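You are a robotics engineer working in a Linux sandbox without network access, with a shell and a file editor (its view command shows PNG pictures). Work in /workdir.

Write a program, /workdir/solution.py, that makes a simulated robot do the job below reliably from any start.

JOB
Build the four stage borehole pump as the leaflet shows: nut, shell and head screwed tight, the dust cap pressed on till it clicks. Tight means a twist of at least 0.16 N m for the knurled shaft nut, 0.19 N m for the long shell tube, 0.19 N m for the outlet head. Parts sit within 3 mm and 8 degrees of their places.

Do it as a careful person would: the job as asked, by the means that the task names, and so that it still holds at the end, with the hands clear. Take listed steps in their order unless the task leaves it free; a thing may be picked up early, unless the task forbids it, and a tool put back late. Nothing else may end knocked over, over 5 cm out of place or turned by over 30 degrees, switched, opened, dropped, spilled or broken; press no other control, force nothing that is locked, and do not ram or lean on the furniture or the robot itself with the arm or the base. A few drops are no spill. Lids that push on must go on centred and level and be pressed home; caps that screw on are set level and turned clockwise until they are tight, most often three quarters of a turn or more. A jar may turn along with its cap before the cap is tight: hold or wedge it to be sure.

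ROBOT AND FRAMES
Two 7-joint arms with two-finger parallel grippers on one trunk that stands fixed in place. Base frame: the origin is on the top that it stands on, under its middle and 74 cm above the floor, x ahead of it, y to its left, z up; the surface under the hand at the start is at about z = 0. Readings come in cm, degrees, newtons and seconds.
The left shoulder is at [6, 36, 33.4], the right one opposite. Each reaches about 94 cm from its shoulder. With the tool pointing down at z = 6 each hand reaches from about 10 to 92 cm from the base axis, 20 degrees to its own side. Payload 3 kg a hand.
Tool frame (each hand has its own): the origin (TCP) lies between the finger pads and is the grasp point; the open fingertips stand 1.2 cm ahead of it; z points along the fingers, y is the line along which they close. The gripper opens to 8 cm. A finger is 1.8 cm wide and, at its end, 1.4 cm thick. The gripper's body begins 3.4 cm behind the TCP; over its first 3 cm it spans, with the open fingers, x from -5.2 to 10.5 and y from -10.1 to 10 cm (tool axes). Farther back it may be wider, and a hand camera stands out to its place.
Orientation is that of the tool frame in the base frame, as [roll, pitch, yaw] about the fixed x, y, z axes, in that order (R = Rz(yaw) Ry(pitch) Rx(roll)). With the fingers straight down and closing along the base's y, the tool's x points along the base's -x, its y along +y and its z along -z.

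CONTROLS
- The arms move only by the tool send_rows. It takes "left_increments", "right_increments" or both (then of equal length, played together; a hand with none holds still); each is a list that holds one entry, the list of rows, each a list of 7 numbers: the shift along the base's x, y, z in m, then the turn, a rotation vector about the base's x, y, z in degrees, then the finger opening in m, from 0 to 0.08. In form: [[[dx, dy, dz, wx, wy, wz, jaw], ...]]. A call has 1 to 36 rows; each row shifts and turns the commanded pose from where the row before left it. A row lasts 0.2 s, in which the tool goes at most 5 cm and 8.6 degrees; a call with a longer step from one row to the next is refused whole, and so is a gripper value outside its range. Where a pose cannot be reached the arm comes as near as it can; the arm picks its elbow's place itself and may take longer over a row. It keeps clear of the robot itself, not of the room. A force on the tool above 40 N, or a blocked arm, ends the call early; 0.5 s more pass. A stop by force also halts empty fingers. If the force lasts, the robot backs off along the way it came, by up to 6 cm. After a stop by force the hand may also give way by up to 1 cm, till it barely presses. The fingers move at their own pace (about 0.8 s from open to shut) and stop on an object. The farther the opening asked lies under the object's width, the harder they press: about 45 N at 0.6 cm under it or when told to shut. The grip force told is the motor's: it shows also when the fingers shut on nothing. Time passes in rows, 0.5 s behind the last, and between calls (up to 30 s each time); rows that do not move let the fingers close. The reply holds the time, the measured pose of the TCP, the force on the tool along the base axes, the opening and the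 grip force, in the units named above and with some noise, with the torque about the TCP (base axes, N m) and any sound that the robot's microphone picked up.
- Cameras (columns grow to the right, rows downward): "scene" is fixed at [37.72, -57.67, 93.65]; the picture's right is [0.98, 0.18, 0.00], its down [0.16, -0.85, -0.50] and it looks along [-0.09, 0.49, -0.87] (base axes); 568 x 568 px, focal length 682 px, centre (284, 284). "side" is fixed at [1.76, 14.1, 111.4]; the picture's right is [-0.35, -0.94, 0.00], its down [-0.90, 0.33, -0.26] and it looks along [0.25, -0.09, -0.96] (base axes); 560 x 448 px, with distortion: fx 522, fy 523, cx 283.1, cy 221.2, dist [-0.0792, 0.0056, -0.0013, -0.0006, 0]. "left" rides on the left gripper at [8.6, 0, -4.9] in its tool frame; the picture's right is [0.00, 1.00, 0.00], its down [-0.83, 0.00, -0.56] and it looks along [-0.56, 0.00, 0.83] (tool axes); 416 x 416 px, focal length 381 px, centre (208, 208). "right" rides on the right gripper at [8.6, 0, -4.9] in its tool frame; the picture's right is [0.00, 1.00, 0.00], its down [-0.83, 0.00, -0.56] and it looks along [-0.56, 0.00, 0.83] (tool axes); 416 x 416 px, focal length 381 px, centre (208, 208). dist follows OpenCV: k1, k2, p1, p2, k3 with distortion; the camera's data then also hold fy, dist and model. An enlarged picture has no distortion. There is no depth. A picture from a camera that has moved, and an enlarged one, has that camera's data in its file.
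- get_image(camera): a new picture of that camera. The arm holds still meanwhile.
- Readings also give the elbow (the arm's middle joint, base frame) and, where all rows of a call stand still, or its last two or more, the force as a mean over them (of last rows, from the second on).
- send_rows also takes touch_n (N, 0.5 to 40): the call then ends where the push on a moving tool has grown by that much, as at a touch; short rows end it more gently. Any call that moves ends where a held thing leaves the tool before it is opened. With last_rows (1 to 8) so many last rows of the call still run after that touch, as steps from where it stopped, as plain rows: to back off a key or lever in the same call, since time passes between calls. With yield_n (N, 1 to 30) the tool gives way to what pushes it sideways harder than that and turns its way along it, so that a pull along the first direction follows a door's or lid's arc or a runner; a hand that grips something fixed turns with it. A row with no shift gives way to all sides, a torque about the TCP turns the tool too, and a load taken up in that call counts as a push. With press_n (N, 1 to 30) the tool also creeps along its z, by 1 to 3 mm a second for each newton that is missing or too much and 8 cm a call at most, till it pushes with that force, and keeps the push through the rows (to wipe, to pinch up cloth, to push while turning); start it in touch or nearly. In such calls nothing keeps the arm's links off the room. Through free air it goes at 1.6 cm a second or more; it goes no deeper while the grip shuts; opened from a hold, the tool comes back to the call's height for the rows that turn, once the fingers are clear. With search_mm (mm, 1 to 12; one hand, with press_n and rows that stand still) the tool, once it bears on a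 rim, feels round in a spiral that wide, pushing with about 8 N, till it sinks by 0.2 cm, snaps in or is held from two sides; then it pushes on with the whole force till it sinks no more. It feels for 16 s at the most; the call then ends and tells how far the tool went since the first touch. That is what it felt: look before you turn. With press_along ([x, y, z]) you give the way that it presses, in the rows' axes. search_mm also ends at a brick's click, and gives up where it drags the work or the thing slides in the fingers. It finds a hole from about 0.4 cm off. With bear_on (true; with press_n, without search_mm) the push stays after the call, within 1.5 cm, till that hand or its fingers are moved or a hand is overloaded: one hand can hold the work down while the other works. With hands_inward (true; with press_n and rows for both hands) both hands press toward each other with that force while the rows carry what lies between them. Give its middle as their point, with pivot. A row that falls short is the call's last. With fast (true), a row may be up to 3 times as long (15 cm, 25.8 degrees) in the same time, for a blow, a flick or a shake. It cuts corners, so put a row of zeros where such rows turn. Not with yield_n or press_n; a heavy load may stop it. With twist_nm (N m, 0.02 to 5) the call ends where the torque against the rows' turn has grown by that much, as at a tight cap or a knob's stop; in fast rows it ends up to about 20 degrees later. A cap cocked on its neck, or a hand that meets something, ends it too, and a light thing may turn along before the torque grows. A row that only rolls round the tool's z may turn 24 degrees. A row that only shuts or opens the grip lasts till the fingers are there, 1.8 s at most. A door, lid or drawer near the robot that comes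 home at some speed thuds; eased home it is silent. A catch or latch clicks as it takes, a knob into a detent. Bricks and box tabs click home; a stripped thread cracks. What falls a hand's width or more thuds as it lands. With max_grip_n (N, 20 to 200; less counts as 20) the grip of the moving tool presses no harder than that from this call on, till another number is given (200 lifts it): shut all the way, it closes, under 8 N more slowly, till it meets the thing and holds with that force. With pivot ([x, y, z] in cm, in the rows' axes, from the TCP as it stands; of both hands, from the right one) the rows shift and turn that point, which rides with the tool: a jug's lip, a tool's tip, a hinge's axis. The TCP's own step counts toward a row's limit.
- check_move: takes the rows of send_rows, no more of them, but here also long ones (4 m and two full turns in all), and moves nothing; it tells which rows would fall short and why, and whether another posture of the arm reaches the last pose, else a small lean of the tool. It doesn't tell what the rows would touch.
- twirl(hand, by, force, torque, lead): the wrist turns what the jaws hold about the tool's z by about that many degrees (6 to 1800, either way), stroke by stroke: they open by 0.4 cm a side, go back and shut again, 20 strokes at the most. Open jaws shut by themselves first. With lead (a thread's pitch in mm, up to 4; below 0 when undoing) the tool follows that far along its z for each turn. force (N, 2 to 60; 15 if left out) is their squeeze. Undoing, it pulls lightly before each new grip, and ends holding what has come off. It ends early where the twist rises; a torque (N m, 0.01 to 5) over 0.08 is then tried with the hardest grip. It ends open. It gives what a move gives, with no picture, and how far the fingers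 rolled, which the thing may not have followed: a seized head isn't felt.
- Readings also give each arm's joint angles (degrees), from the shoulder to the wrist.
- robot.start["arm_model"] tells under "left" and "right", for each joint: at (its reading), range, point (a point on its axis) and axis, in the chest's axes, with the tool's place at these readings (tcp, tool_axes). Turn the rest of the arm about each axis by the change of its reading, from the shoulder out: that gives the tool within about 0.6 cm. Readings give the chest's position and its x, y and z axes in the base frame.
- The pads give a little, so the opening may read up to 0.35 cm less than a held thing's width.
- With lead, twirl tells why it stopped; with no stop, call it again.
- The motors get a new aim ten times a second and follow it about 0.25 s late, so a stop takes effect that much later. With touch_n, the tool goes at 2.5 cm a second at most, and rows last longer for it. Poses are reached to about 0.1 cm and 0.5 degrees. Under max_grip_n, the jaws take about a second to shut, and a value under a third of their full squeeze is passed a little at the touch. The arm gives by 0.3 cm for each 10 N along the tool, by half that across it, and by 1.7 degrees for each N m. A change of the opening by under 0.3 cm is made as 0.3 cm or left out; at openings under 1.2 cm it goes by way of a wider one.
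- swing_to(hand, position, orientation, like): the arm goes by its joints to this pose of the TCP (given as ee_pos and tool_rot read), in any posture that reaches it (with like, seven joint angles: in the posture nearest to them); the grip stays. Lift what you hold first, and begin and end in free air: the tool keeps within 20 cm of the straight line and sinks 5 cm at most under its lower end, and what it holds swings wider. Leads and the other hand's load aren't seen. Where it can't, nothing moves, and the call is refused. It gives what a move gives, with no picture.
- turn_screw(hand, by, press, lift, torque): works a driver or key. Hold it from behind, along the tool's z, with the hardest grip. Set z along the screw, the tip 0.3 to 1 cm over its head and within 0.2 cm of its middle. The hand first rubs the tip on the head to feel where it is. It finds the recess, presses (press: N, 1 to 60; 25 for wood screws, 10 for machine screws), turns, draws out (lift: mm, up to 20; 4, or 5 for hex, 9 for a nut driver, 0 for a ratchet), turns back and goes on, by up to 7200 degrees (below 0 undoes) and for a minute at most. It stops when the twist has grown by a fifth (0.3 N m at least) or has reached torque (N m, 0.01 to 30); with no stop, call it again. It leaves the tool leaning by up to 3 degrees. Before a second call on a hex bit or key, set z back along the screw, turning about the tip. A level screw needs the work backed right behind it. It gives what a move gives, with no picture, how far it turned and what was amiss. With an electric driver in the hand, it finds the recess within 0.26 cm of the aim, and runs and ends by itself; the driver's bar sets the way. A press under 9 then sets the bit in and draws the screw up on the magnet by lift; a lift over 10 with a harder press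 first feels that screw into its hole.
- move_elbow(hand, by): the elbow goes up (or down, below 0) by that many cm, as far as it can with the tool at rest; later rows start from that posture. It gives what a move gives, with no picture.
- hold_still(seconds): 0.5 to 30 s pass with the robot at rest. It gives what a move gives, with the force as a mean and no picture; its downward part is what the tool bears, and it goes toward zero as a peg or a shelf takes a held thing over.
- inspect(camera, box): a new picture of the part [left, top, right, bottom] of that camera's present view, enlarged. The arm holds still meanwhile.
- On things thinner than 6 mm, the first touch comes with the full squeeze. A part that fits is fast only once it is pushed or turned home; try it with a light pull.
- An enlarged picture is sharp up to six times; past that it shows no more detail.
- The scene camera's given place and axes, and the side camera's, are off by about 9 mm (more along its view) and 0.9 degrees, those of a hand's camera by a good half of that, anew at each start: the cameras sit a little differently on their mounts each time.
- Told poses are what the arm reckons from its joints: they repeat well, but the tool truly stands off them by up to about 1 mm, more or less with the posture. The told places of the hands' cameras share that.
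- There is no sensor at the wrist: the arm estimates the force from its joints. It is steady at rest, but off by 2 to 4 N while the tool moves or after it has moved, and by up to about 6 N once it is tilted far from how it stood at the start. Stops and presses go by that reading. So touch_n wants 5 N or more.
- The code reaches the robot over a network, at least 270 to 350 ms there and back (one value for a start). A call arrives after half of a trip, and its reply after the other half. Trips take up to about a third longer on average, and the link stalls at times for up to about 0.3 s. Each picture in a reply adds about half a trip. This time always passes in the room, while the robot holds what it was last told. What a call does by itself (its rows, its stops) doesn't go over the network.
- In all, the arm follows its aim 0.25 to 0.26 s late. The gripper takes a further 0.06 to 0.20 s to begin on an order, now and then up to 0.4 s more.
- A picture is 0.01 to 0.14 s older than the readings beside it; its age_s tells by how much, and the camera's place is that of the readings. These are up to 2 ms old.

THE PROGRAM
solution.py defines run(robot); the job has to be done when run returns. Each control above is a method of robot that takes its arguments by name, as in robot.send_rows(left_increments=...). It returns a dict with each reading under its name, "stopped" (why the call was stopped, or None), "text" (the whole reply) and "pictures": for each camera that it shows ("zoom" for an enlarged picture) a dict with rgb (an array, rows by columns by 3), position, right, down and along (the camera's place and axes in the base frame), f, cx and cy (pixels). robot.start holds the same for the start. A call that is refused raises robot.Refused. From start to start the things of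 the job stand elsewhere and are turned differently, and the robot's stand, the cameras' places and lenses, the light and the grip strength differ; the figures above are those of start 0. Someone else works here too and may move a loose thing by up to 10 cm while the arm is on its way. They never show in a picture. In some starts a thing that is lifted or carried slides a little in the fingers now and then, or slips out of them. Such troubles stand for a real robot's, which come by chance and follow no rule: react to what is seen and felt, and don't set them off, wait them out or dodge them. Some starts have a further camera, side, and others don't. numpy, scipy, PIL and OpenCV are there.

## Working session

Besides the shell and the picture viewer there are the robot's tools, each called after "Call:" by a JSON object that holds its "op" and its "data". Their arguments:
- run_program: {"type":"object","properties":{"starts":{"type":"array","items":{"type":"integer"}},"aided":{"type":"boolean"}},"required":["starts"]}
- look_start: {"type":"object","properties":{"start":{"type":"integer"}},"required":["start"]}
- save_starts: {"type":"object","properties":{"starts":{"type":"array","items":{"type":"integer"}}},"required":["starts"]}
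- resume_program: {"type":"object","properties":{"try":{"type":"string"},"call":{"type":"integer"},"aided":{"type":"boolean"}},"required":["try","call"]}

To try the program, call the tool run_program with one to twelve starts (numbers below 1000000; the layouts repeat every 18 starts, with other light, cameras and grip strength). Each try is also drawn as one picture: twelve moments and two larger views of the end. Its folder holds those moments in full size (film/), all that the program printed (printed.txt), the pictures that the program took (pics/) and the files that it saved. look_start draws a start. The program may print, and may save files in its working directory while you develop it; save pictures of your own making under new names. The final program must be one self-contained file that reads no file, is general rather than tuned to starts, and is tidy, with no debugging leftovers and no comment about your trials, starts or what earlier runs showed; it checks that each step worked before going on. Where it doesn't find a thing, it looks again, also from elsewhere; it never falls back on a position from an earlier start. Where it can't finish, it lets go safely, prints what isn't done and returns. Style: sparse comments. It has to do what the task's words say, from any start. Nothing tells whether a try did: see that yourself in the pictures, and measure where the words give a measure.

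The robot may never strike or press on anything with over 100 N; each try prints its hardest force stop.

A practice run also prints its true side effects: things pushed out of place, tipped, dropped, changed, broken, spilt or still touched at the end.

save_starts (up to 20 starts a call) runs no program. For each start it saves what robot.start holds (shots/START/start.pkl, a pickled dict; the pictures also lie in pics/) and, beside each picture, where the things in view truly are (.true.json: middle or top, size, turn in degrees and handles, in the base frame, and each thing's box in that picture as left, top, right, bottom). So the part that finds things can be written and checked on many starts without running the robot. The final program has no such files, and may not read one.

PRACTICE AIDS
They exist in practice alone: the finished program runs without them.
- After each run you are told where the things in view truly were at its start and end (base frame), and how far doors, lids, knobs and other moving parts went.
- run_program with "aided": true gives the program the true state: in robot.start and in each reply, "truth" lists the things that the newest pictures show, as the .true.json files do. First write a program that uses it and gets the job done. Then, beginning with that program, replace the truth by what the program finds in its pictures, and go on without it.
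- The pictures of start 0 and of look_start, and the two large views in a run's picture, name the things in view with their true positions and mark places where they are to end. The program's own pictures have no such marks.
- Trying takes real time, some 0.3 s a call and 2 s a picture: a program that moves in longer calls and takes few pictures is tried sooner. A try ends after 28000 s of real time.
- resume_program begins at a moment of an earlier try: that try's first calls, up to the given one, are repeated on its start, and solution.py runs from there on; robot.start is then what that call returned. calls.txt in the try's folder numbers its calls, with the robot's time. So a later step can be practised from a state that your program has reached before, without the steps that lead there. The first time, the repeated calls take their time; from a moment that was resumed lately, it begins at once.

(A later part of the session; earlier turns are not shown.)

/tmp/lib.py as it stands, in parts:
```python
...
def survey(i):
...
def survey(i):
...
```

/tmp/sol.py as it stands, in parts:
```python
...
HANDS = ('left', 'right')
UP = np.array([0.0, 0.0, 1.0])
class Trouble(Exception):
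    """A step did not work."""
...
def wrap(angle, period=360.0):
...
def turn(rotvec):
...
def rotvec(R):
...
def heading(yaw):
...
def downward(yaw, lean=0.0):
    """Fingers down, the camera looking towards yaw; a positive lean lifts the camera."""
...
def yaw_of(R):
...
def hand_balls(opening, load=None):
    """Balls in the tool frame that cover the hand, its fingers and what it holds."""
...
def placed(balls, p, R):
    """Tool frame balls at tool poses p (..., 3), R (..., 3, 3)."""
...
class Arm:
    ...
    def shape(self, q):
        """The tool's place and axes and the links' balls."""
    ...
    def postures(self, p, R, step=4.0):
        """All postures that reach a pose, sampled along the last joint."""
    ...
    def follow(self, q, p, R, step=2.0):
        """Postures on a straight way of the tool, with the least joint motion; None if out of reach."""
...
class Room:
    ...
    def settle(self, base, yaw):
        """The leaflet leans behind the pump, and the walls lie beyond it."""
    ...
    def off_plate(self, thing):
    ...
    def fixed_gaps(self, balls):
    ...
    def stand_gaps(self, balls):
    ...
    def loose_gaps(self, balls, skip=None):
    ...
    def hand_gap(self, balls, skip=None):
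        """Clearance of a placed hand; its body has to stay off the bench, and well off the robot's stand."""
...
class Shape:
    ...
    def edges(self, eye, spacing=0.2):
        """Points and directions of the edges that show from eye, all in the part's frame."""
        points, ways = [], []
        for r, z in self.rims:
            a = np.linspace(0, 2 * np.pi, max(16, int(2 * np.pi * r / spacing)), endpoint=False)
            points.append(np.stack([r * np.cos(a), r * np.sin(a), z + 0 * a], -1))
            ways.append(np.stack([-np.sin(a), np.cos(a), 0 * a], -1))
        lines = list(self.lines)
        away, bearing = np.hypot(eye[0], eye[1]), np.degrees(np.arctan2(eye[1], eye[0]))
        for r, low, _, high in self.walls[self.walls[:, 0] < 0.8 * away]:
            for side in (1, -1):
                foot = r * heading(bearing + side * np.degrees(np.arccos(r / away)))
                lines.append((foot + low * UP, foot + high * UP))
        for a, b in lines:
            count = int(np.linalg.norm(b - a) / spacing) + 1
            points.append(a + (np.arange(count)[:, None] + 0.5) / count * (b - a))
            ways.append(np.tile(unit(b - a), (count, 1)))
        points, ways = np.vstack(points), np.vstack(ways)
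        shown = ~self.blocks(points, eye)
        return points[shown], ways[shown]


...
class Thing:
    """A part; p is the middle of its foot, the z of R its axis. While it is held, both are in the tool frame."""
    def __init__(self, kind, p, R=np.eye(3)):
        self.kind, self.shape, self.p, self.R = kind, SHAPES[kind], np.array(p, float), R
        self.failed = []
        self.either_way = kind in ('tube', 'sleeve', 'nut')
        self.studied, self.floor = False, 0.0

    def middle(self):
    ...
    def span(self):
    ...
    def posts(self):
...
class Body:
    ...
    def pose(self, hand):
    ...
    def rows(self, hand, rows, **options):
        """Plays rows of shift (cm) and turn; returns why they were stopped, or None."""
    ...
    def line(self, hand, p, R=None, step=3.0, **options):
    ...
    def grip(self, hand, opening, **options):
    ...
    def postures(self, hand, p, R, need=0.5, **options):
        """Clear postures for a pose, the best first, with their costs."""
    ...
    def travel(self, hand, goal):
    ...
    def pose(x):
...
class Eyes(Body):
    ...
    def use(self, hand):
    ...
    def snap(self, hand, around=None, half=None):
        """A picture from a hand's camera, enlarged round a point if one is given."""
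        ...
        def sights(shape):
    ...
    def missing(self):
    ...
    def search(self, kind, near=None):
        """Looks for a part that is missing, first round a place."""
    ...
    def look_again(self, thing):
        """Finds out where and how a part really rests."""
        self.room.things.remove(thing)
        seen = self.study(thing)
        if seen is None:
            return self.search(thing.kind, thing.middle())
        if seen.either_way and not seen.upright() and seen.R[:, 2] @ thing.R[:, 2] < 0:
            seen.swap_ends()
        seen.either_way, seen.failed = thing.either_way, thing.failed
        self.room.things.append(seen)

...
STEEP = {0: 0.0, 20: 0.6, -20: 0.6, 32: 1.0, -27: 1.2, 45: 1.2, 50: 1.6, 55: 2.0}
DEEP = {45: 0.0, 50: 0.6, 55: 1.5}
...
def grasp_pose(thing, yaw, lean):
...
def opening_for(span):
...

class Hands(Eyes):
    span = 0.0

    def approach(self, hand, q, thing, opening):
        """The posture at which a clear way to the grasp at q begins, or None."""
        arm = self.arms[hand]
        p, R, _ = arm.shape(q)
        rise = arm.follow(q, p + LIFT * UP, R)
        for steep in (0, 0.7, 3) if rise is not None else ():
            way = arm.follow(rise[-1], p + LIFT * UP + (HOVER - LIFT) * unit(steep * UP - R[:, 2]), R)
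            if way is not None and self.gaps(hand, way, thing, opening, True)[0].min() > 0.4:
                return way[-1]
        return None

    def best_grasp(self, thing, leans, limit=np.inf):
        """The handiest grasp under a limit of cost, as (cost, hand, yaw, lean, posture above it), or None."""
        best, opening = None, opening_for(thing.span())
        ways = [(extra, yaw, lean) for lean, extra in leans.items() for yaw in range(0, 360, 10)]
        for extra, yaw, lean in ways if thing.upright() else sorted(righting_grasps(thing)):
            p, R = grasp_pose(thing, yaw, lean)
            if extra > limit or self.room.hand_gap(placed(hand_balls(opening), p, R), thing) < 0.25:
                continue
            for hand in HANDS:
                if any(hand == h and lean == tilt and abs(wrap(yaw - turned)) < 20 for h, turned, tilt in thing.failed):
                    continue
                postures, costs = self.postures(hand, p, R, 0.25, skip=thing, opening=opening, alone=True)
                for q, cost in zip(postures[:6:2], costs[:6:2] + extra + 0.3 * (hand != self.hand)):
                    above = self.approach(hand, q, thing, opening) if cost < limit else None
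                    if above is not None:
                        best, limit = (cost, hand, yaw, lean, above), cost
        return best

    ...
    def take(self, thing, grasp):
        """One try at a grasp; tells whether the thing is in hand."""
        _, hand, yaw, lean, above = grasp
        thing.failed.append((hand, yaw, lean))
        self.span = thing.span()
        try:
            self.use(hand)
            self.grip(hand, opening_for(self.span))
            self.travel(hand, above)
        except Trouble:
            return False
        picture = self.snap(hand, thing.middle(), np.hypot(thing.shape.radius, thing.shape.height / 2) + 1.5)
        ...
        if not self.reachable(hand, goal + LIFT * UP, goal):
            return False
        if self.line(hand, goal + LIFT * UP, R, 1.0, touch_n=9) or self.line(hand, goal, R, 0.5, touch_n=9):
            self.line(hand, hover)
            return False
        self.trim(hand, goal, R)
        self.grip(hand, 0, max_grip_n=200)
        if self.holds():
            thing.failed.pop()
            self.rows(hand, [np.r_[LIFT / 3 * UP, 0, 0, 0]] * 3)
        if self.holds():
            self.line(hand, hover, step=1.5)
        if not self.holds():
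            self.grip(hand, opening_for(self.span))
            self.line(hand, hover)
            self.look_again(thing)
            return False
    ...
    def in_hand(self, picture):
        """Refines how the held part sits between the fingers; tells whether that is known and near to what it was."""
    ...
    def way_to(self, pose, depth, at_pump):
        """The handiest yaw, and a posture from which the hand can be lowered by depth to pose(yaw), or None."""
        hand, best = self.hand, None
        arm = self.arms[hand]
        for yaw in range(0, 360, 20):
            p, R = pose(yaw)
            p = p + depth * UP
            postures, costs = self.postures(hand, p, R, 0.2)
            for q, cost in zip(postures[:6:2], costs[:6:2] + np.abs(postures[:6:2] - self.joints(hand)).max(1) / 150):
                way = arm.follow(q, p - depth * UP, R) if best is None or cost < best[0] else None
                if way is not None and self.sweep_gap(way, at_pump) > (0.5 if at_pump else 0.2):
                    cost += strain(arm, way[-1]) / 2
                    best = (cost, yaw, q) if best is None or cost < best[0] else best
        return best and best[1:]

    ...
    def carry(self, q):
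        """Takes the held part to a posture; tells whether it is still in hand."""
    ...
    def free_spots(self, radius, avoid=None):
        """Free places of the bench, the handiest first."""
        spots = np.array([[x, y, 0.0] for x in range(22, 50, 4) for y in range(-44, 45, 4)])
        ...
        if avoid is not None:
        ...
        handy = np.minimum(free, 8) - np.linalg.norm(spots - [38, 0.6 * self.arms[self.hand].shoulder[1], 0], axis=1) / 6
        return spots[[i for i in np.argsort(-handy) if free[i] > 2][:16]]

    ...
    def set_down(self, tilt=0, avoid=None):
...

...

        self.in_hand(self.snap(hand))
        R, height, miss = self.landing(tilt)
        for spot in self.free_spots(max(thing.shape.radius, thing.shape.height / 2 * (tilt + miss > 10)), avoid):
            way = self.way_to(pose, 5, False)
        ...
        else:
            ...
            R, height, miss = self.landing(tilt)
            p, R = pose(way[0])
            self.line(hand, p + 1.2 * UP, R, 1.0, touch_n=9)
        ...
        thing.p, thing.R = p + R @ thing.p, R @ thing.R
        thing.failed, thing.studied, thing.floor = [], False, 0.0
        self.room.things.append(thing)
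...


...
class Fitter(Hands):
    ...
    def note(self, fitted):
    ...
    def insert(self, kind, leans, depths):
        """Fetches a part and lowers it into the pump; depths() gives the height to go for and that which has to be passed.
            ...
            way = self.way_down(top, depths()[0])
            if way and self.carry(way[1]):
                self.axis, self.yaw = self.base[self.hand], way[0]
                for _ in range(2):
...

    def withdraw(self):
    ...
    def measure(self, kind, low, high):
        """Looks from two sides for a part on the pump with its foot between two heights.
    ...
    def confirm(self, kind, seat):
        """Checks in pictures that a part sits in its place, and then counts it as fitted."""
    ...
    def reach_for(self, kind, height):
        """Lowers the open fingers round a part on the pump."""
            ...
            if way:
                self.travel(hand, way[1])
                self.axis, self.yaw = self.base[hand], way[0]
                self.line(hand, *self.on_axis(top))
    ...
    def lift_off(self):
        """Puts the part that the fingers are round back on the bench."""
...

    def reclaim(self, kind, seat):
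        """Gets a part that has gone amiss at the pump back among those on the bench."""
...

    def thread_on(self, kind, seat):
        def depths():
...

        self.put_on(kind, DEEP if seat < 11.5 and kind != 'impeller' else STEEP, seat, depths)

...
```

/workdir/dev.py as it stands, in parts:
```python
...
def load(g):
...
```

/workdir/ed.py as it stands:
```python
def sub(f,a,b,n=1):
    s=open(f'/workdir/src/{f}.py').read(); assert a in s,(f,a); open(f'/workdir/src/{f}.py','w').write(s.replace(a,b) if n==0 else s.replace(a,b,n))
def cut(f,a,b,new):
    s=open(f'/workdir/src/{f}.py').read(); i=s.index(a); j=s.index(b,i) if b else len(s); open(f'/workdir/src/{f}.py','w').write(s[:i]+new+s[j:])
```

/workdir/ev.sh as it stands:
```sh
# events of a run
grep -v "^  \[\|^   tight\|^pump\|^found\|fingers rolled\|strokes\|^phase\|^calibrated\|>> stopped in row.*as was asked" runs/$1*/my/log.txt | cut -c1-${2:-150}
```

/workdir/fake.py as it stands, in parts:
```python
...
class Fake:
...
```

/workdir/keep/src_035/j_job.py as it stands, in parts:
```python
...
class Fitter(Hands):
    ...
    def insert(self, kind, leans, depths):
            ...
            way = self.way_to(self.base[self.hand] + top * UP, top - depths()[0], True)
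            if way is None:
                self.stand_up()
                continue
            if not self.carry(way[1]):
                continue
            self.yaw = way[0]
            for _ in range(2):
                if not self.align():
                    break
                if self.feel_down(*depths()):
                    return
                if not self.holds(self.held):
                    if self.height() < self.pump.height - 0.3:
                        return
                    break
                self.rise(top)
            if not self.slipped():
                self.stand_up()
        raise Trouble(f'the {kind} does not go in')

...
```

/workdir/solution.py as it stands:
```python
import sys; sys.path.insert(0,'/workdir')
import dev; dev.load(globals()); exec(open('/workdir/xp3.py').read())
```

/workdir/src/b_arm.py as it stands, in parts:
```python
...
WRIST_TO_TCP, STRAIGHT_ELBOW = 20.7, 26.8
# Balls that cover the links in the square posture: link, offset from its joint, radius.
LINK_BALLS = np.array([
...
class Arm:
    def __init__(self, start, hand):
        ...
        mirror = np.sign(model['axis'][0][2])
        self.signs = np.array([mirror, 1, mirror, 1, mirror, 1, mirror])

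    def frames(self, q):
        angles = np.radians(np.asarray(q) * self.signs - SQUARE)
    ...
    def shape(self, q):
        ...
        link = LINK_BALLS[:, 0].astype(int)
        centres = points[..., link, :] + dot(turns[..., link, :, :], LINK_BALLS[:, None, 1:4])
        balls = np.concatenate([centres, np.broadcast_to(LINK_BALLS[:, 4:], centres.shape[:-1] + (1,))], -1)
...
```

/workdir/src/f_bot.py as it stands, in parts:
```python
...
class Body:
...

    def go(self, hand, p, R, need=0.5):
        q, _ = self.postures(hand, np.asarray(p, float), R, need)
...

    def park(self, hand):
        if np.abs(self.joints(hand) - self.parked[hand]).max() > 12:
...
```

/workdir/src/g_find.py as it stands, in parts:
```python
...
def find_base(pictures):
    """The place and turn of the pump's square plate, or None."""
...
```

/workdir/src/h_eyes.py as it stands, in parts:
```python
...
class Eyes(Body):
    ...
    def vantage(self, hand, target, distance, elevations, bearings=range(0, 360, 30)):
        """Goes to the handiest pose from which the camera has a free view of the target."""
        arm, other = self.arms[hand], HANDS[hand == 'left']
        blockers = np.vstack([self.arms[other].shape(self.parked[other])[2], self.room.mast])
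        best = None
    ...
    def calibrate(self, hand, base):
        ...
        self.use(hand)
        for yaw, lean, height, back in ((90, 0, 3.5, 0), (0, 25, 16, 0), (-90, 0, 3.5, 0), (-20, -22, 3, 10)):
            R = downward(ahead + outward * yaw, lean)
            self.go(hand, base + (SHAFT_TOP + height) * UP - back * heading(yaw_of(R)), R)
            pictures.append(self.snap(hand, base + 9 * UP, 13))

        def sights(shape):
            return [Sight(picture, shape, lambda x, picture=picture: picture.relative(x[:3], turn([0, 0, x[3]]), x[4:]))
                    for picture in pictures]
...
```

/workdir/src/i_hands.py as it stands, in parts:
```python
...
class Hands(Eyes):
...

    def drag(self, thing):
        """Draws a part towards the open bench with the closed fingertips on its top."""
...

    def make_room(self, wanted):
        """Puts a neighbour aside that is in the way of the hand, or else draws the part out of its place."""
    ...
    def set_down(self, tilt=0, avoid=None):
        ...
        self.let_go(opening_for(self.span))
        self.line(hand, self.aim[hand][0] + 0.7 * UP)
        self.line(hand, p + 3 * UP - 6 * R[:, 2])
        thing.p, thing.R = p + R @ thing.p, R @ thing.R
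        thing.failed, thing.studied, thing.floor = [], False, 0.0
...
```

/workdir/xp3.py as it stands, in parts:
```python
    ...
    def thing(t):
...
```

View /workdir/runs/038_start36/film.png

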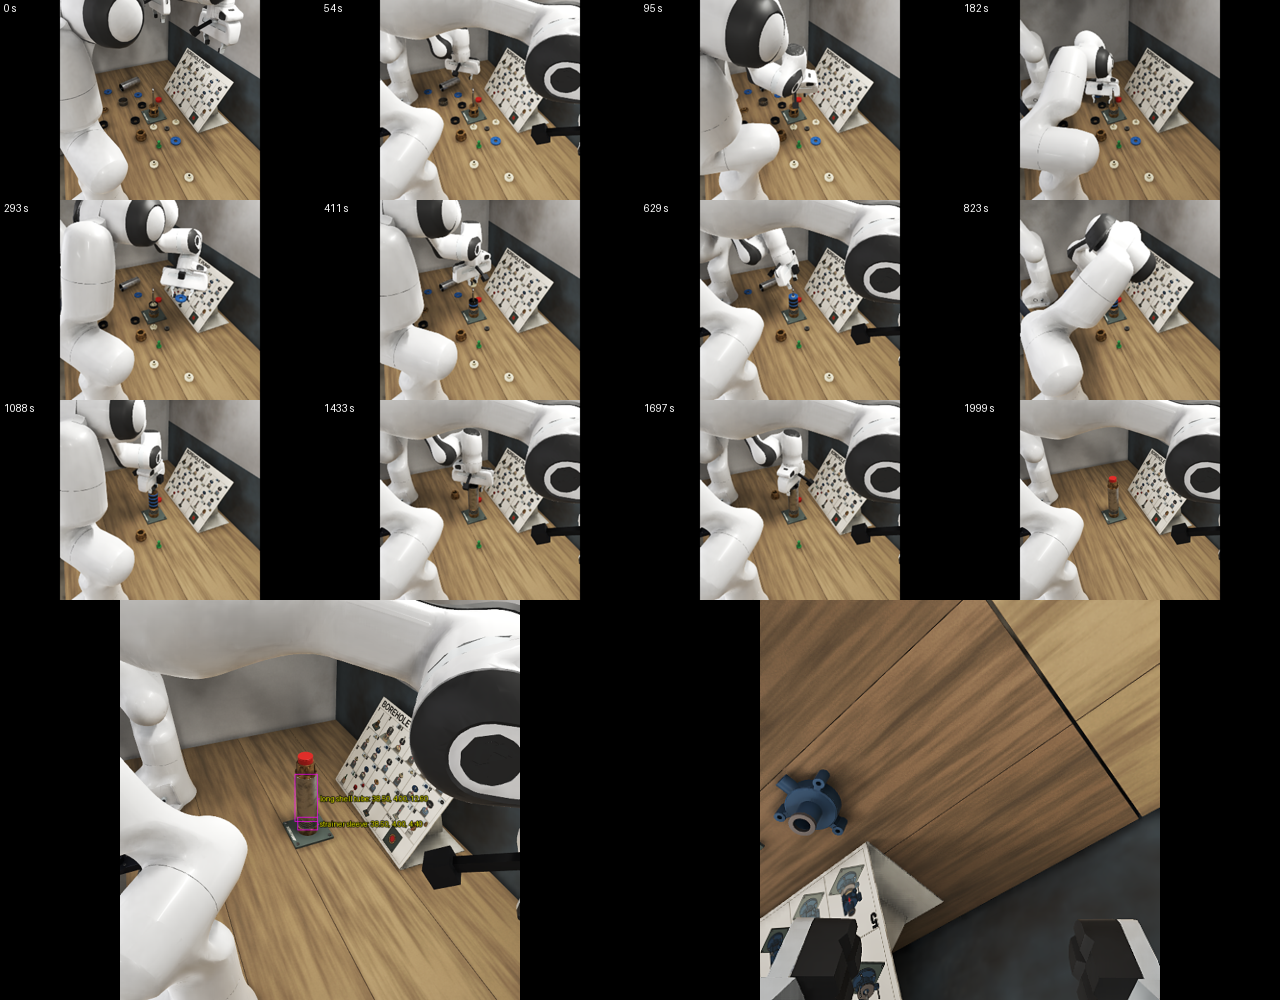

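```bash
cd /workdir && cat > /tmp/e.py <<'EOF'
from ed import *
sub('b_arm',"        self.signs = np.array([mirror, 1, mirror, 1, mirror, 1, mirror])\n",
"        self.signs = np.array([mirror, 1, mirror, 1, mirror, 1, mirror])\n        self.offsets = LINK_BALLS[:, None, 1:4] * [1, mirror, 1]\n")
sub('b_arm',"dot(turns[..., link, :, :], LINK_BALLS[:, None, 1:4])","dot(turns[..., link, :, :], self.offsets)")
sub('b_arm',"# Balls that cover the links in the square posture: link, offset from its joint, radius.","# Balls that cover the links in the square posture: link, offset from its joint, radius. One arm mirrors the other.")
sub('i_hands',"""        self.line(hand, self.aim[hand][0] + 0.7 * UP)
        self.line(hand, p + 3 * UP - 6 * R[:, 2])
""","""        self.line(hand, p + 5 * UP, step=1.0)
""")
EOF
python3 - < /tmp/e.py; cat fake.py | head -60; cat > /tmp/t.py <<'EOF'
exec(open('/tmp/lib.py').read())
import json
np.set_printoptions(precision=1,suppress=True,linewidth=150)
for i in range(18):
    st=pickle.load(open(f'shots/{i}/start.pkl','rb'))
    arms={h:Arm(st,h) for h in HANDS}
    try:
        P,room=survey(i); b=find_base(P)
    except Exception as e: b=None
    print(i,arms['left'].shoulder,arms['right'].shoulder,b,[int(np.sign(st['arm_model'][h]['axis'][0][2])) for h in HANDS],list(st['pictures']))
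EOF
python3 - < /tmp/t.py
```

```text
# kinematic stand-in for planning tests
class Fake:
    class Refused(Exception): pass
    def __init__(s,start,verbose=False):
        s.start=start; s.state={k:v for k,v in start.items() if k not in('pictures','truth')}; s.arms={h:Arm(start,h) for h in HANDS}; s.n=0; s.verbose=verbose; s.tag=''
        for h in HANDS: s.set(h,np.array(start[h+'_joint angles']))
    def set(s,h,q):
        p,R,_=s.arms[h].shape(q); s.state=dict(s.state,**{h+'_joint angles':q,h+'_ee_pos':p,h+'_tool_rot':Rotation.from_matrix(R).as_euler('xyz',degrees=True)}); s.n+=1
        if s.verbose: print('   ',h,p.round(0),q.round(0))
        return s.state
    def swing_to(s,hand,position,orientation,like): return s.set(hand,np.array(like))
    def hold_still(s,seconds): return s.state
    def send_rows(s,**k):
        h='left' if 'left_increments' in k else 'right'; rows=np.array(k[h+'_increments'][0]); q=np.array(s.state[h+'_joint angles']); p,R,_=s.arms[h].shape(q)
        way=s.arms[h].follow(q,p+100*rows[:,:3].sum(0),turn(rows[:,3:6].sum(0))@R); assert way is not None
        s.state[h+'_grip_width']=rows[-1,6]*100
        return s.set(h,way[-1])
0 [ 6.  36.  33.4] [  6.  -36.   33.4] [38.2  4.7  0.   0.5] [-1, 1] ['scene', 'right', 'left', 'side']
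1 [ 6.  36.  33.4] [  6.  -36.   33.4] [38.1 -5.7  0.  -0.4] [-1, 1] ['scene', 'right', 'left', 'side']
2 [ 6.  36.  33.4] [  6.  -36.   33.4] [38.9 -1.9  0.   0.2] [-1, 1] ['scene', 'right', 'left', 'side']
3 [ 6.  36.  33.4] [  6.  -36.   33.4] [38.2 -6.2  0.   1.3] [-1, 1] ['scene', 'right', 'left', 'side']
4 [ 6.  36.  33.4] [  6.  -36.   33.4] [37.8 -1.2 -0.   0. ] [-1, 1] ['scene', 'right', 'left', 'side']
5 [ 6.  36.  33.4] [  6.  -36.   33.4] [38.5 13.9 -0.  -0.9] [-1, 1] ['scene', 'right', 'left', 'side']
6 [ 6.  36.  33.4] [  6.  -36.   33.4] [38.7 -5.4  0.   0.7] [-1, 1] ['scene', 'right', 'left', 'side']
7 [ 6.  36.  33.4] [  6.  -36.   33.4] [37.7 14.3 -0.  -0.2] [-1, 1] ['scene', 'right', 'left', 'side']
8 [ 6.  36.  33.4] [  6.  -36.   33.4] [38.4  4.  -0.   0.1] [-1, 1] ['scene', 'right', 'left', 'side']
9 [ 6.  36.  33.4] [  6.  -36.   33.4] [38.6  4.   0.  -0.6] [-1, 1] ['scene', 'right', 'left', 'side']
10 [ 6.  36.  33.4] [  6.  -36.   33.4] [38.5  4.3  0.  -0.2] [-1, 1] ['scene', 'right', 'left', 'side']
11 [ 6.  36.  33.4] [  6.  -36.   33.4] [38.7 -6.  -0.   0.9] [-1, 1] ['scene', 'right', 'left', 'side']
12 [ 6.  36.  33.4] [  6.  -36.   33.4] [38.4  9.5 -0.   0.4] [-1, 1] ['scene', 'right', 'left', 'side']
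13 [ 6.  36.  33.4] [  6.  -36.   33.4] [38.2 -6.4 -0.   0.4] [-1, 1] ['scene', 'right', 'left', 'side']
14 [ 6.  36.  33.4] [  6.  -36.   33.4] None [-1, 1] ['scene', 'right', 'left', 'side']
15 [ 6.  36.  33.4] [  6.  -36.   33.4] None [-1, 1] ['scene', 'right', 'left', 'side']
16 [ 6.  36.  33.4] [  6.  -36.   33.4] None [-1, 1] ['scene', 'right', 'left', 'side']
17 [ 6.  36.  33.4] [  6.  -36.   33.4] None [-1, 1] ['scene', 'right', 'left', 'side']
```

```bash
cd /workdir && cat > /tmp/cov.py <<'EOF'
exec(open('/tmp/lib.py').read()); exec(open('fake.py').read())
import sys
def setup(by=4,n=12):
    st=pickle.load(open('shots/9/start.pkl','rb')); b=Fitter(Fake(st)); base=np.array([38.5,by,0])
    b.base={h:base for h in HANDS}; b.phase=0; b.room.settle(base,0); b.note(STACK[:n]); return b
def first(b,thing,leans):
    opening=opening_for(thing.span())
    for lean in leans:
        for yaw in range(0,360,10):
            p,R=grasp_pose(thing,yaw,lean)
            if b.room.hand_gap(placed(hand_balls(opening),p,R),thing)<0.25: continue
            for hand in HANDS:
                Q,_=b.postures(hand,p,R,0.25,skip=thing,opening=opening,alone=True)
                for q in Q[:6:2]:
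                    if b.approach(hand,q,thing,opening) is not None: return lean,yaw,hand
EOF
cat > /tmp/t.py <<'EOF'
exec(open('/tmp/cov.py').read())
b=setup()
print(first(b,Thing('diffuser',[47.3,8.3,0]),STEEP))
ys=np.arange(58,-60,-3)
for x in np.arange(62,-4,-3):
    s=''
    for y in ys:
        t=Thing('diffuser',[x,y,0]); ball=np.array([[x,y,0.6,2.4]])
        if min(b.room.fixed_gaps(ball)[0],b.room.stand_gaps(ball)[0])<0: s+='#'; continue
        g=first(b,t,STEEP); s+='X' if g is None else '.' if g[0]==0 else 'o'
    print(f'{x:3d}',s,flush=True)
EOF
time python3 - < /tmp/t.py
```

```text
(0, 340, 'left')
 62 oo.......o#################o............
 59 oo.......o#################o............
 56 oo........#################.............
 53 oo........#################.............
 50 oo................X.....................
 47 oo................X.....................
 44 oo..............#####...................
 41 oo..............#####...................
 38 oo..............#####...................
 35 oo...oo.........#####...........ooo.....
 32 ooooooo.........#####..........oooooo...
 29 oooooo.............................oooo.
 26 ooooo.ooo...................oooooooo.ooo
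 23 Xooo.oooooo................oooooooooo.oo
 20 Xoooooooooooo.............oooooooooooo.o
 17 XXooooXXXooooo...........oooooXXXooooooo
 14 XXXooX####Xoooo...oooo...ooooX####Xooooo
 11 XXXXX######oooooooXXXXooooooX######oooo.
  8 XXXX########oooooX####oo.ooo########ooo.
  5 XXXX########oo.ooX####XoXooo########ooo.
  2 XXXX########ooXXX#####XXXXXo########oooo
 -1 XXXX########XXXXX#####XXoXXX########oooo
real	2m36.403s
user	2m36.503s
sys	0m0.047s
```

```bash
cd /workdir && cat > /tmp/e.py <<'EOF'
from ed import *
cut('h_eyes',"            R = downward(ahead + outward * yaw, lean)\n","\n        def sights(shape)",
'''            for share, aside in itertools.product((1, 0.7, 0.4), (0, 25, -25)):
                R = downward(ahead + outward * yaw + aside, share * lean)
                q, _ = self.postures(hand, base + (SHAFT_TOP + 3 + share * height) * UP - back * heading(yaw_of(R)), R)
                if len(q):
                    self.travel(hand, q[0])
                    pictures.append(self.snap(hand, base + 9 * UP, 13))
                    break
        if len(pictures) < 3:
            raise Trouble(f'the {hand} hand does not get round the pump')
''')
sub('h_eyes',"((90, 0, 3.5, 0), (0, 25, 16, 0), (-90, 0, 3.5, 0), (-20, -22, 3, 10))","((90, 0, 0.5, 0), (0, 25, 13, 0), (-90, 0, 0.5, 0), (-20, -22, 0, 10))")
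cut('f_bot',"    def go(self, hand, p, R, need=0.5):","    def park","")
cut('i_hands',"    def drag(self, thing):","    def make_room",
'''    def way_to_drag(self, thing):
        """A hand, its posture above a part, its pose on it and a shift towards the open bench, or None."""
        start = thing.middle() * [1, 1, 0] + max(thing.posts()[0][3] - 1.2, thing.floor + 0.5) * UP

        def merit(shift):
            balls = np.array([[*(start + t * shift)[:2], 3, thing.shape.radius] for t in np.linspace(0, 1, 7)])
            gaps = np.minimum.reduce([self.room.fixed_gaps(balls), self.room.stand_gaps(balls), self.room.loose_gaps(balls, thing) + 2])
            return min(gaps[-1], 7) + 4 * min(gaps.min() - min(gaps[0], 0), 0) - np.linalg.norm(start + shift - [34, 0, 0]) / 10

        shifts = [shift for length in (8, 4) for shift in sorted((length * heading(a) for a in range(0, 360, 20)), key=merit)[:-6:-1]]
        for roll, lean, yaw in itertools.product((0, 20, -20), (0, 20, -20, 35, -27, 45), range(0, 360, 15)):
            R = downward(yaw, lean) @ turn([roll, 0, 0])
            p = start - R @ [-0.7 * np.clip(lean / 40, -1, 1), 0, 1.2]
            if self.room.hand_gap(placed(hand_balls(0), p, R), thing) < 0.2:
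                continue
            for hand in (self.hand, HANDS[self.hand == 'left']):
                for q in self.postures(hand, p, R, 0.2, skip=thing, opening=0, alone=True)[0][:1]:
                    above = self.approach(hand, q, thing, 0)
                    for shift in shifts if above is not None else ():
                        way = self.arms[hand].follow(q, p + shift, R)
                        if way is not None and self.gaps(hand, way, thing, 0, True)[0].min() > 0.1:
                            return hand, above, p, R, shift
        return None

    def drag(self, thing):
        """Draws a part out of its place with the closed fingertips on its top."""
        way = self.way_to_drag(thing)
        if way is None and not thing.failed:
            raise Trouble(f'no way to take the {thing.kind}')
        thing.failed = []
        if way:
            hand, above, p, R, shift = way
            print('== drag', thing.kind, shift.round(1), hand, rotvec(R).round())  # dev
            self.use(hand)
            self.grip(hand, 0)
            self.travel(hand, above)
            self.line(hand, p + 2 * UP, R, 1.0, touch_n=9)
            self.line(hand, p * [1, 1, 0] + (thing.floor + 1.7) * UP, R, 0.2, touch_n=6)
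            before = self.aim[hand][0]
            self.rows(hand, [np.zeros(6)] * 3 + [np.r_[shift / 30, 0, 0, 0]] * 30, press_n=7, press_along=[0, 0, -1], touch_n=16)
            thing.p = thing.p + (self.aim[hand][0] - before) * [1, 1, 0]
            self.line(hand, self.aim[hand][0] + 5 * UP, step=1.0)
            self.look_again(thing)

''')
sub('h_eyes','''        arm, other = self.arms[hand], HANDS[hand == 'left']
        blockers''','''        arm, other = self.arms[hand], HANDS[hand == 'left']
        blockers''')
EOF
python3 - < /tmp/e.py; grep -n "self.go(\|\.go(" src/*.py keep/*.py | head; cat > /tmp/t.py <<'EOF'
exec(open('/tmp/cov.py').read())
import time
for by in (-16,-6,4,14,20):
    b=setup(by,0); base=b.base['left']
    for hand in HANDS:
        b.use(hand); ahead = np.degrees(np.arctan2(*(base - b.arms[hand].shoulder)[1::-1])); outward=-np.sign(ahead); o=[]
        for yaw, lean, height, back in ((90, 0, 0.5, 0), (0, 25, 13, 0), (-90, 0, 0.5, 0), (-20, -22, 0, 10)):
            for share, aside in itertools.product((1, 0.7, 0.4), (0, 25, -25)):
                R = downward(ahead + outward * yaw + aside, share * lean)
                q, _ = b.postures(hand, base + (SHAFT_TOP + 3 + share * height) * UP - back * heading(yaw_of(R)), R)
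                if len(q): b.travel(hand,q[0]); o.append((share,aside)); break
        print(by,hand,o)
b=setup()
for x,y in [(47,4),(50,4),(43.5,4),(42,8),(38.5,9),(33.5,4),(17,37),(14,43),(11,43),(11,4),(8,7),(2,10),(2,19),(-1,-14),(14,52)]:
    t=Thing('diffuser',[x,y,0]); 
    if b.room.off_plate(t)<0: t.p[2]=t.floor=0.7
    t0=time.time(); g=first(b,t,STEEP); w=g or b.way_to_drag(t); print(x,y,g,None if g or not w else (w[0],w[4].round(1)),round(time.time()-t0,1))
EOF
time python3 - < /tmp/t.py
```

```text
keep/cap_probe.py:28:    b.go(h,p+6*UP,R); b.in_hand(b.snap(h)); b.line(h,p+UP); b.line(h,p-.5*UP,step=.2,touch_n=6); b.let_go(7.5); b.line(h,p+8*UP)
keep/flip_probe.py:28:    b.go(h,p+6*UP,R); b.in_hand(b.snap(h)); b.line(h,p+UP); b.line(h,p-.5*UP,step=.2,touch_n=6); b.let_go(7.5); b.line(h,p+8*UP)
-16 left [(1, 0), (1, 0), (1, 0), (1, 0)]
-16 right [(1, 0), (1, 0), (1, 0), (1, 0)]
-6 left [(1, 0), (1, 0), (1, 0), (1, 0)]
-6 right [(1, 0), (1, 0), (1, 0), (1, 0)]
4 left [(1, 0), (1, 0), (1, 0), (1, 0)]
4 right [(1, 0), (1, 0), (1, 0), (1, 0)]
14 left [(1, 0), (1, 0), (1, 0), (1, 0)]
14 right [(1, 0), (0.7, -25), (1, 0), (1, 0)]
20 left [(1, 0), (1, 0), (1, 0), (1, 0)]
20 right [(1, 0), (1, 0), (1, 0)]
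47 4 None ('right', array([-1.4, -7.9,  0. ])) 0.7
50 4 None None 0.7
43.5 4 None None 0.4
42 8 None None 0.4
38.5 9 None None 0.4
33.5 4 None None 0.4
17 37 None ('right', array([ 6.1, -5.1,  0. ])) 0.3
14 43 None ('left', array([8., 0., 0.])) 0.2
11 43 None None 0.2
11 4 None ('right', array([7.5, 2.7, 0. ])) 0.2
8 7 None ('right', array([8., 0., 0.])) 0.2
2 10 None None 0.8
2 19 (20, 320, 'left') None 0.1
-1 -14 (20, 210, 'right') None 0.4
14 52 None ('left', array([ 6.1, -5.1,  0. ])) 0.3
real	0m11.654s
user	0m11.718s
sys	0m0.104s
```

```bash
cd /workdir && cat > /tmp/e.py <<'EOF'
from ed import *
sub('i_hands',"""        for roll, lean, yaw in itertools.product((0, 20, -20), (0, 20, -20, 35, -27, 45), range(0, 360, 15)):
            R = downward(yaw, lean) @ turn([roll, 0, 0])
            p = start - R @""","""        spots = [0 * UP] + [0.7 * thing.shape.radius * heading(a) for a in range(0, 360, 60)]
        for spot, roll, lean, yaw in itertools.product(spots, (0, 20, -20), (0, 20, -12, -20, 35, -28, 45), range(0, 360, 15)):
            R = downward(yaw, lean) @ turn([roll, 0, 0])
            p = start + spot - R @""")
EOF
python3 - < /tmp/e.py; cat > /tmp/t.py <<'EOF'
exec(open('/tmp/cov.py').read())
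import time
for n in (2,12):
  b=setup(4,n); print(b.arms['left'].low,b.arms['left'].high)
  for kind,d in (('diffuser',5.4),('diffuser',7),('impeller',5),('impeller',7)):
    o=[]
    for a in range(0,360,45):
        t=Thing(kind,np.array([38.5,4,0])+d*heading(a))
        if b.room.off_plate(t)<0: t.p[2]=t.floor=0.7
        t0=time.time(); g=first(b,t,STEEP); w=g or b.way_to_drag(t); o.append(('g' if g else 'd' if w else 'X')+f'{time.time()-t0:.0f}')
    print(n,kind,d,o)
EOF
time python3 - < /tmp/t.py
```

```text
[-164.  -99. -164.    6. -164.  -33. -209.] [164.  99. 164. 174. 164. 179. 119.]
2 diffuser 5.4 ['d0', 'g0', 'd1', 'g0', 'd1', 'g0', 'd1', 'g0']
2 diffuser 7 ['d0', 'g0', 'g0', 'g0', 'g0', 'g0', 'g0', 'g0']
2 impeller 5 ['X2', 'g0', 'g0', 'g0', 'g0', 'g0', 'g0', 'g0']
2 impeller 7 ['g0', 'g0', 'g0', 'g0', 'g0', 'g0', 'g0', 'g0']
[-164.  -99. -164.    6. -164.  -33. -209.] [164.  99. 164. 174. 164. 179. 119.]
12 diffuser 5.4 ['d1', 'X1', 'd0', 'X1', 'd0', 'X1', 'd1', 'X1']
12 diffuser 7 ['d1', 'g0', 'g0', 'g0', 'g0', 'g0', 'g0', 'g0']
12 impeller 5 ['X1', 'X1', 'd1', 'X2', 'd1', 'X1', 'd2', 'X1']
12 impeller 7 ['g0', 'g0', 'g0', 'g0', 'g0', 'g0', 'g0', 'g0']
real	0m26.087s
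user	0m26.222s
sys	0m0.044s
```

```bash
cd /workdir && sh ev.sh 038_start45 170 | sed 's/np.float[0-9]*//g' | grep -B12 -A22 "not seated"; sh ev.sh 038_start50 170 | sed 's/np.float[0-9]*//g' | grep -B3 -A12 "unseen"; grep -h "^measured" runs/038*/my/log.txt | awk '{k=$2; s=$NF; t=$(NF-1); if(!(k in lo)||s<lo[k])lo[k]=s; if(t>mt[k])mt[k]=t; n[k]++} END{for(k in lo) print k,n[k],"min support",lo[k],"max tilt",mt[k]}'; grep -c REFUSED runs/038*/my/log.txt
```

```text
sunk impeller goal 13.4 at 13.39 False
measured impeller [-0.02 -0.05  0.02] 0.2 0.57
    TRUE stage impeller [38.5, 4.0, 12.6] 31.0 0 [11.7, 13.5]
## state 333 diffuser t=662.0 real=501 cpu=82
== diffuser [37.1 25.4 -0. ] 0 0.35 right 330 0 [62. 42.  1. 94. -1. 45. 94.]
located diffuser [37.25 25.31  0.54] [ 0.13 -0.04  0.04] 0.76
in hand diffuser [ 0.02  0.01 -0.06 -0.16  0.1  -0.01] 0.6
sunk diffuser goal 14.0 at 13.97 False
measured diffuser [-0.05  0.01  0.39] 7.3 0.24
    TRUE diffuser plate [38.5, 4.2, 13.7] -140.0 17 [12.2, 15.2]
measured diffuser [-0.06  0.01  0.29] 0.7 0.22
    TRUE diffuser plate [38.5, 4.2, 13.7] -140.0 17 [12.2, 15.2]
amiss: not seated
measured diffuser [-0.02  0.23  0.62] 16.0 0.53
    TRUE diffuser plate [38.5, 4.2, 13.7] -140.0 17 [12.2, 15.2]
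measured diffuser [-0.05  0.01 -0.03] 0.3 0.63
    TRUE diffuser plate [38.5, 4.0, 13.1] -134.0 0 [12.6, 13.6]
in hand diffuser [-0.04  0.   -0.13  0.02  0.   -0.01] 0.69
in hand diffuser [-0.17  0.    0.18 -0.01 -0.41  0.01] 0.69
set down diffuser [ 38. -20.   0.] tilt 0 miss 0.0
## state 408 diffuser t=826.7 real=700 cpu=117
== diffuser [ 38. -20.   0.] 0 0.19 right 290 0 [ 27.   1.  -1. 164.   0.  16.  97.]
located diffuser [ 37.99 -20.08   0.56] [-0.01 -0.08  0.06] 0.72
      >> stopped in row 5 (right hand): the held thing left the tool; the commanded pose is now the measured one
amiss: lost
   poses [(11.3, 0.68, 0), (11.3, 0.68, 0), (11.3, 0.68, 0), (11.3, 0.68, 0), (11.3, 0.68, 0), (9.9, 0.63, 1), (9.9, 0.63, 1)]
studied diffuser [ 36.38 -20.64   0.53] tilt 0 to 36 low 0.02 0.68 [True, True]
    TRUE diffuser plate [36.4, -20.5, 0.5] -174.0 0 [0.0, 1.0]
== diffuser [ 36.4 -20.6   0. ] 0 0.31 left 290 0 [ 61.  35.   0. 106.  -0.  39.  -8.]
located diffuser [ 36.34 -20.51   0.62] [-0.04  0.12  0.11] 0.72
in hand diffuser [-0.    0.02 -0.09  0.11  0.28 -0.01] 0.6
sunk diffuser goal 14.0 at 13.94 False
measured diffuser [ 0.02  0.09 -0.  ] 0.3 0.71
    TRUE diffuser plate [38.5, 4.1, 13.1] -165.0 0 [12.6, 13.6]
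## state 455 bowl t=909.8 real=761 cpu=127
amiss: blocked
== diffuser [48.   9.4  0.1] 0 0.25 left 0 0 [ 33.  17.  -0. 138.   0.  25.  32.]
located diffuser [47.93  9.62  0.58] [-0.02  0.2   0.  ] 0.01
amiss: unseen
   poses [(-4.9, 0.05, 163), (-5.7, 0.06, 13), (-5.9, 0.03, 98), (-6.7, 0.05, 153), (-6.9, 0.02, 85), (-7.7, 0.07, 30), (-7.9, 0.05, 163)]
studied diffuser [50.93  6.75  1.28] tilt 163 to -82 low 0.08 0.05 [False, False]
    TRUE diffuser plate [46.7, 15.4, 0.5] -121.0 0 [0.0, 1.0]
strays diffuser [((1.16), [46.6, 15.5, 0.5], 0), ((0.67), [46.6, 15.5, 0.5], 0)]
   poses [(11.7, 0.7, 0), (11.7, 0.7, 0), (11.7, 0.7, 0), (11.7, 0.7, 0), (2.8, 0.42, 7), (2.8, 0.42, 7), (2.6, 0.42, 8)]
studied diffuser [46.64 15.47  0.61] tilt 0 to -6 low 0.09 0.7 [True, True]
    TRUE diffuser plate [46.7, 15.4, 0.5] -121.0 0 [0.0, 1.0]
== diffuser [ 39.8 -37.4   0. ] 0 0.64 left 110 20 [  63.   52.    2.   82.    0.   26. -186.]
located diffuser [ 39.82 -37.33   0.59] [-0.03  0.09  0.09] 0.77
in hand diffuser [ 0.04  0.   -0.13 -0.09 -0.25 -0.01] 0.63
sunk diffuser goal 13.7 at 13.71 False
measured diffuser [ 0.04 -0.    0.01] 1.0 0.61
cap 3 min support 0.75 max tilt 1.4
nut 3 min support 0.58 max tilt 2.3
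diffuser 22 min support 0.22 max tilt 16.0
tube 5 min support 0.67 max tilt 0.2
bearing 3 min support 0.54 max tilt 0.8
bowl 20 min support 0.52 max tilt 0.9
valve 3 min support 0.61 max tilt 2.8
head 3 min support 0.57 max tilt 0.2
impeller 20 min support 0.54 max tilt 1.0
sleeve 5 min support 0.62 max tilt 2.9
runs/038_start36/my/log.txt:1
runs/038_start43/my/log.txt:0
runs/038_start44/my/log.txt:0
runs/038_start45/my/log.txt:7
runs/038_start47/my/log.txt:0
runs/038_start50/my/log.txt:0
```

```bash
cd /workdir && cat > /tmp/e.py <<'EOF'
from ed import *
sub('e_parts',"        self.failed = []\n","")
sub('h_eyes',"seen.either_way, seen.failed = thing.either_way, thing.failed","seen.either_way = thing.either_way")
sub('i_hands','''class Hands(Eyes):
    span = 0.0
''','''class Hands(Eyes):
    def __init__(self, robot):
        super().__init__(robot)
        self.span, self.failed = 0.0, []

    def has_failed(self, thing, hand, yaw, lean):
        """Whether a like approach to the part's place has come to nothing before."""
        return any((hand, lean) == (other, tilt) and abs(wrap(yaw - turned)) < 25 and np.linalg.norm(place - thing.middle()) < 1.5
                   for place, other, turned, tilt in self.failed)
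''')
sub('i_hands',"                if any(hand == h and lean == tilt and abs(wrap(yaw - turned)) < 20 for h, turned, tilt in thing.failed):","                if self.has_failed(thing, hand, yaw, lean):")
sub('i_hands',"        thing.failed.append((hand, yaw, lean))","        self.failed.append((thing.middle(), hand, yaw, lean))")
sub('i_hands',"            thing.failed.pop()","            self.failed.pop()")
sub('i_hands',"thing.failed, thing.studied, thing.floor = [], False, 0.0","thing.studied, thing.floor = False, 0.0")
sub('i_hands','''            for hand in (self.hand, HANDS[self.hand == 'left']):
                for q in self.postures(hand, p, R, 0.2, skip=thing, opening=0, alone=True)[0][:1]:
''','''            for hand in (hand for hand in HANDS if not self.has_failed(thing, hand, yaw, lean)):
                for q in self.postures(hand, p, R, 0.2, skip=thing, opening=0, alone=True)[0][:1]:
''')
sub('i_hands',"                            return hand, above, p, R, shift","                            self.failed.append((thing.middle(), hand, yaw, lean))\n                            return hand, above, p, R, shift")
cut('i_hands',"        if way is None and not thing.failed:","    def make_room",
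'''        if way is None:
            if not self.failed:
                raise Trouble(f'no way to take the {thing.kind}')
            self.failed = []
            return self.look_again(thing)
        hand, above, p, R, shift = way
        print('== drag', thing.kind, shift.round(1), hand, rotvec(R).round())  # dev
        self.use(hand)
        self.grip(hand, 0)
        self.travel(hand, above)
        if not self.line(hand, p + 2 * UP, R, 1.0, touch_n=9):
            self.line(hand, p * [1, 1, 0] + (thing.floor + 1.7) * UP, R, 0.2, touch_n=6)
            before = self.aim[hand][0]
            self.rows(hand, [np.zeros(6)] * 3 + [np.r_[shift / 30, 0, 0, 0]] * 30, press_n=7, press_along=[0, 0, -1], touch_n=16)
            thing.p = thing.p + (self.aim[hand][0] - before) * [1, 1, 0]
        self.line(hand, self.aim[hand][0] + 5 * UP, step=1.0)
        self.look_again(thing)

''')
sub('i_hands','"""The handiest yaw, and a posture from which the hand can be lowered by depth to pose(yaw), or None."""','"""The handiest way to lower the hand by depth to pose(yaw), as (cost, yaw, posture at its top), or None."""')
sub('i_hands',"        return best and best[1:]","        return best")
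cut('i_hands',"        for spot in self.free_spots(","            self.in_hand(self.snap(hand))\n            R, height",
'''        ways = []
        for rank, spot in enumerate(self.free_spots(max(thing.shape.radius, thing.shape.height / 2 * (tilt + miss > 10)), avoid)):
            way = self.way_to(pose, 5, False)
            ways += [(way[0] + rank / 10, spot, *way[1:])] if way else []
            if ways and min(way[0] for way in ways) < 2 + rank / 10:
                break
        if not ways:
            raise Trouble(f'no place for the {thing.kind}')
        _, spot, yaw, above = min(ways, key=lambda way: way[0])
        if self.carry(above):
''')
sub('i_hands',"p, R = pose(way[0])","p, R = pose(yaw)")
sub('i_hands',"if free[i] > 2][:16]]","if free[i] > 2][:40]]")
sub('j_job',"""            if way and self.carry(way[1]):
                self.axis, self.yaw = self.base[self.hand], way[0]""","""            if way and self.carry(way[2]):
                self.axis, self.yaw = self.base[self.hand], way[1]""")
sub('j_job',"""                self.travel(hand, way[1])
                self.axis, self.yaw = self.base[hand], way[0]""","""                self.travel(hand, way[2])
                self.axis, self.yaw = self.base[hand], way[1]""")
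cut('j_job',"    def reclaim(self","    def thread_on",
'''    def reclaim(self, kind, seat, may_stay=False):
        """Gets a part that has gone amiss at the pump back among those on the bench, unless it drops into its place and may stay."""
        for _ in range(3):
            foot, tilt, support = self.measure(kind, seat, self.pump.height + 0.5)
            if support < 0.38:
                break
            if may_stay and foot[2] < seat + 0.2 and tilt < 6 and self.confirm(kind, seat):
                return
            self.reach_for(kind, foot[2])
            self.lift_off()
            if not self.missing()[kind]:
                return
        self.search(kind, self.base[self.hand])
        self.note(self.fitted)

    def put_on(self, kind, leans, seat, depths):
        for _ in range(4):
            if self.insert(kind, leans, depths):
                self.withdraw()
            if not self.confirm(kind, seat):
                self.reclaim(kind, seat, True)
            if (kind, seat) in self.fitted:
                return
        raise Trouble(f'the {kind} does not sit in its place')

''')
sub('j_job',"        self.put_on(kind, DEEP if seat < 11.5 and kind != 'impeller' else STEEP, seat, depths)",
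"""        leans = STEEP if kind == 'impeller' or seat > 13 else DEEP if seat < 11.5 else dict.fromkeys(STEEP, 3.0) | DEEP
        self.put_on(kind, leans, seat, depths)""")
EOF
python3 - < /tmp/e.py; python3 build.py /tmp/sol.py; grep -n "failed" src/*.py | cut -c1-120; cat build.py; grep -n "def best_grasp" -A8 src/i_hands.py
```

```text
src/i_hands.py:40:        self.span, self.failed = 0.0, []
src/i_hands.py:42:    def has_failed(self, thing, hand, yaw, lean):
src/i_hands.py:45:                   for place, other, turned, tilt in self.failed)
src/i_hands.py:67:                if self.has_failed(thing, hand, yaw, lean):
src/i_hands.py:102:        self.failed.append((thing.middle(), hand, yaw, lean))
src/i_hands.py:133:            self.failed.pop()
src/i_hands.py:164:            for hand in (hand for hand in HANDS if not self.has_failed(thing, hand, yaw, lean)):
src/i_hands.py:170:                            self.failed.append((thing.middle(), hand, yaw, lean))
src/i_hands.py:178:            if not self.failed:
src/i_hands.py:180:            self.failed = []
import dev,sys,re
s=dev.source()
s=''.join(l for l in s.splitlines(True) if not l.rstrip().endswith('# dev'))
open(sys.argv[1] if len(sys.argv)>1 else '/workdir/solution.py','w').write(s.rstrip('\n')+'\n')
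58:    def best_grasp(self, thing, leans, limit=np.inf):
59-        """The handiest grasp under a limit of cost, as (cost, hand, yaw, lean, posture above it), or None."""
60-        best, opening = None, opening_for(thing.span())
61-        ways = [(extra, yaw, lean) for lean, extra in leans.items() for yaw in range(0, 360, 10)]
62-        for extra, yaw, lean in ways if thing.upright() else sorted(righting_grasps(thing)):
63-            p, R = grasp_pose(thing, yaw, lean)
64-            if extra > limit or self.room.hand_gap(placed(hand_balls(opening), p, R), thing) < 0.25:
65-                continue
66-            for hand in HANDS:
```

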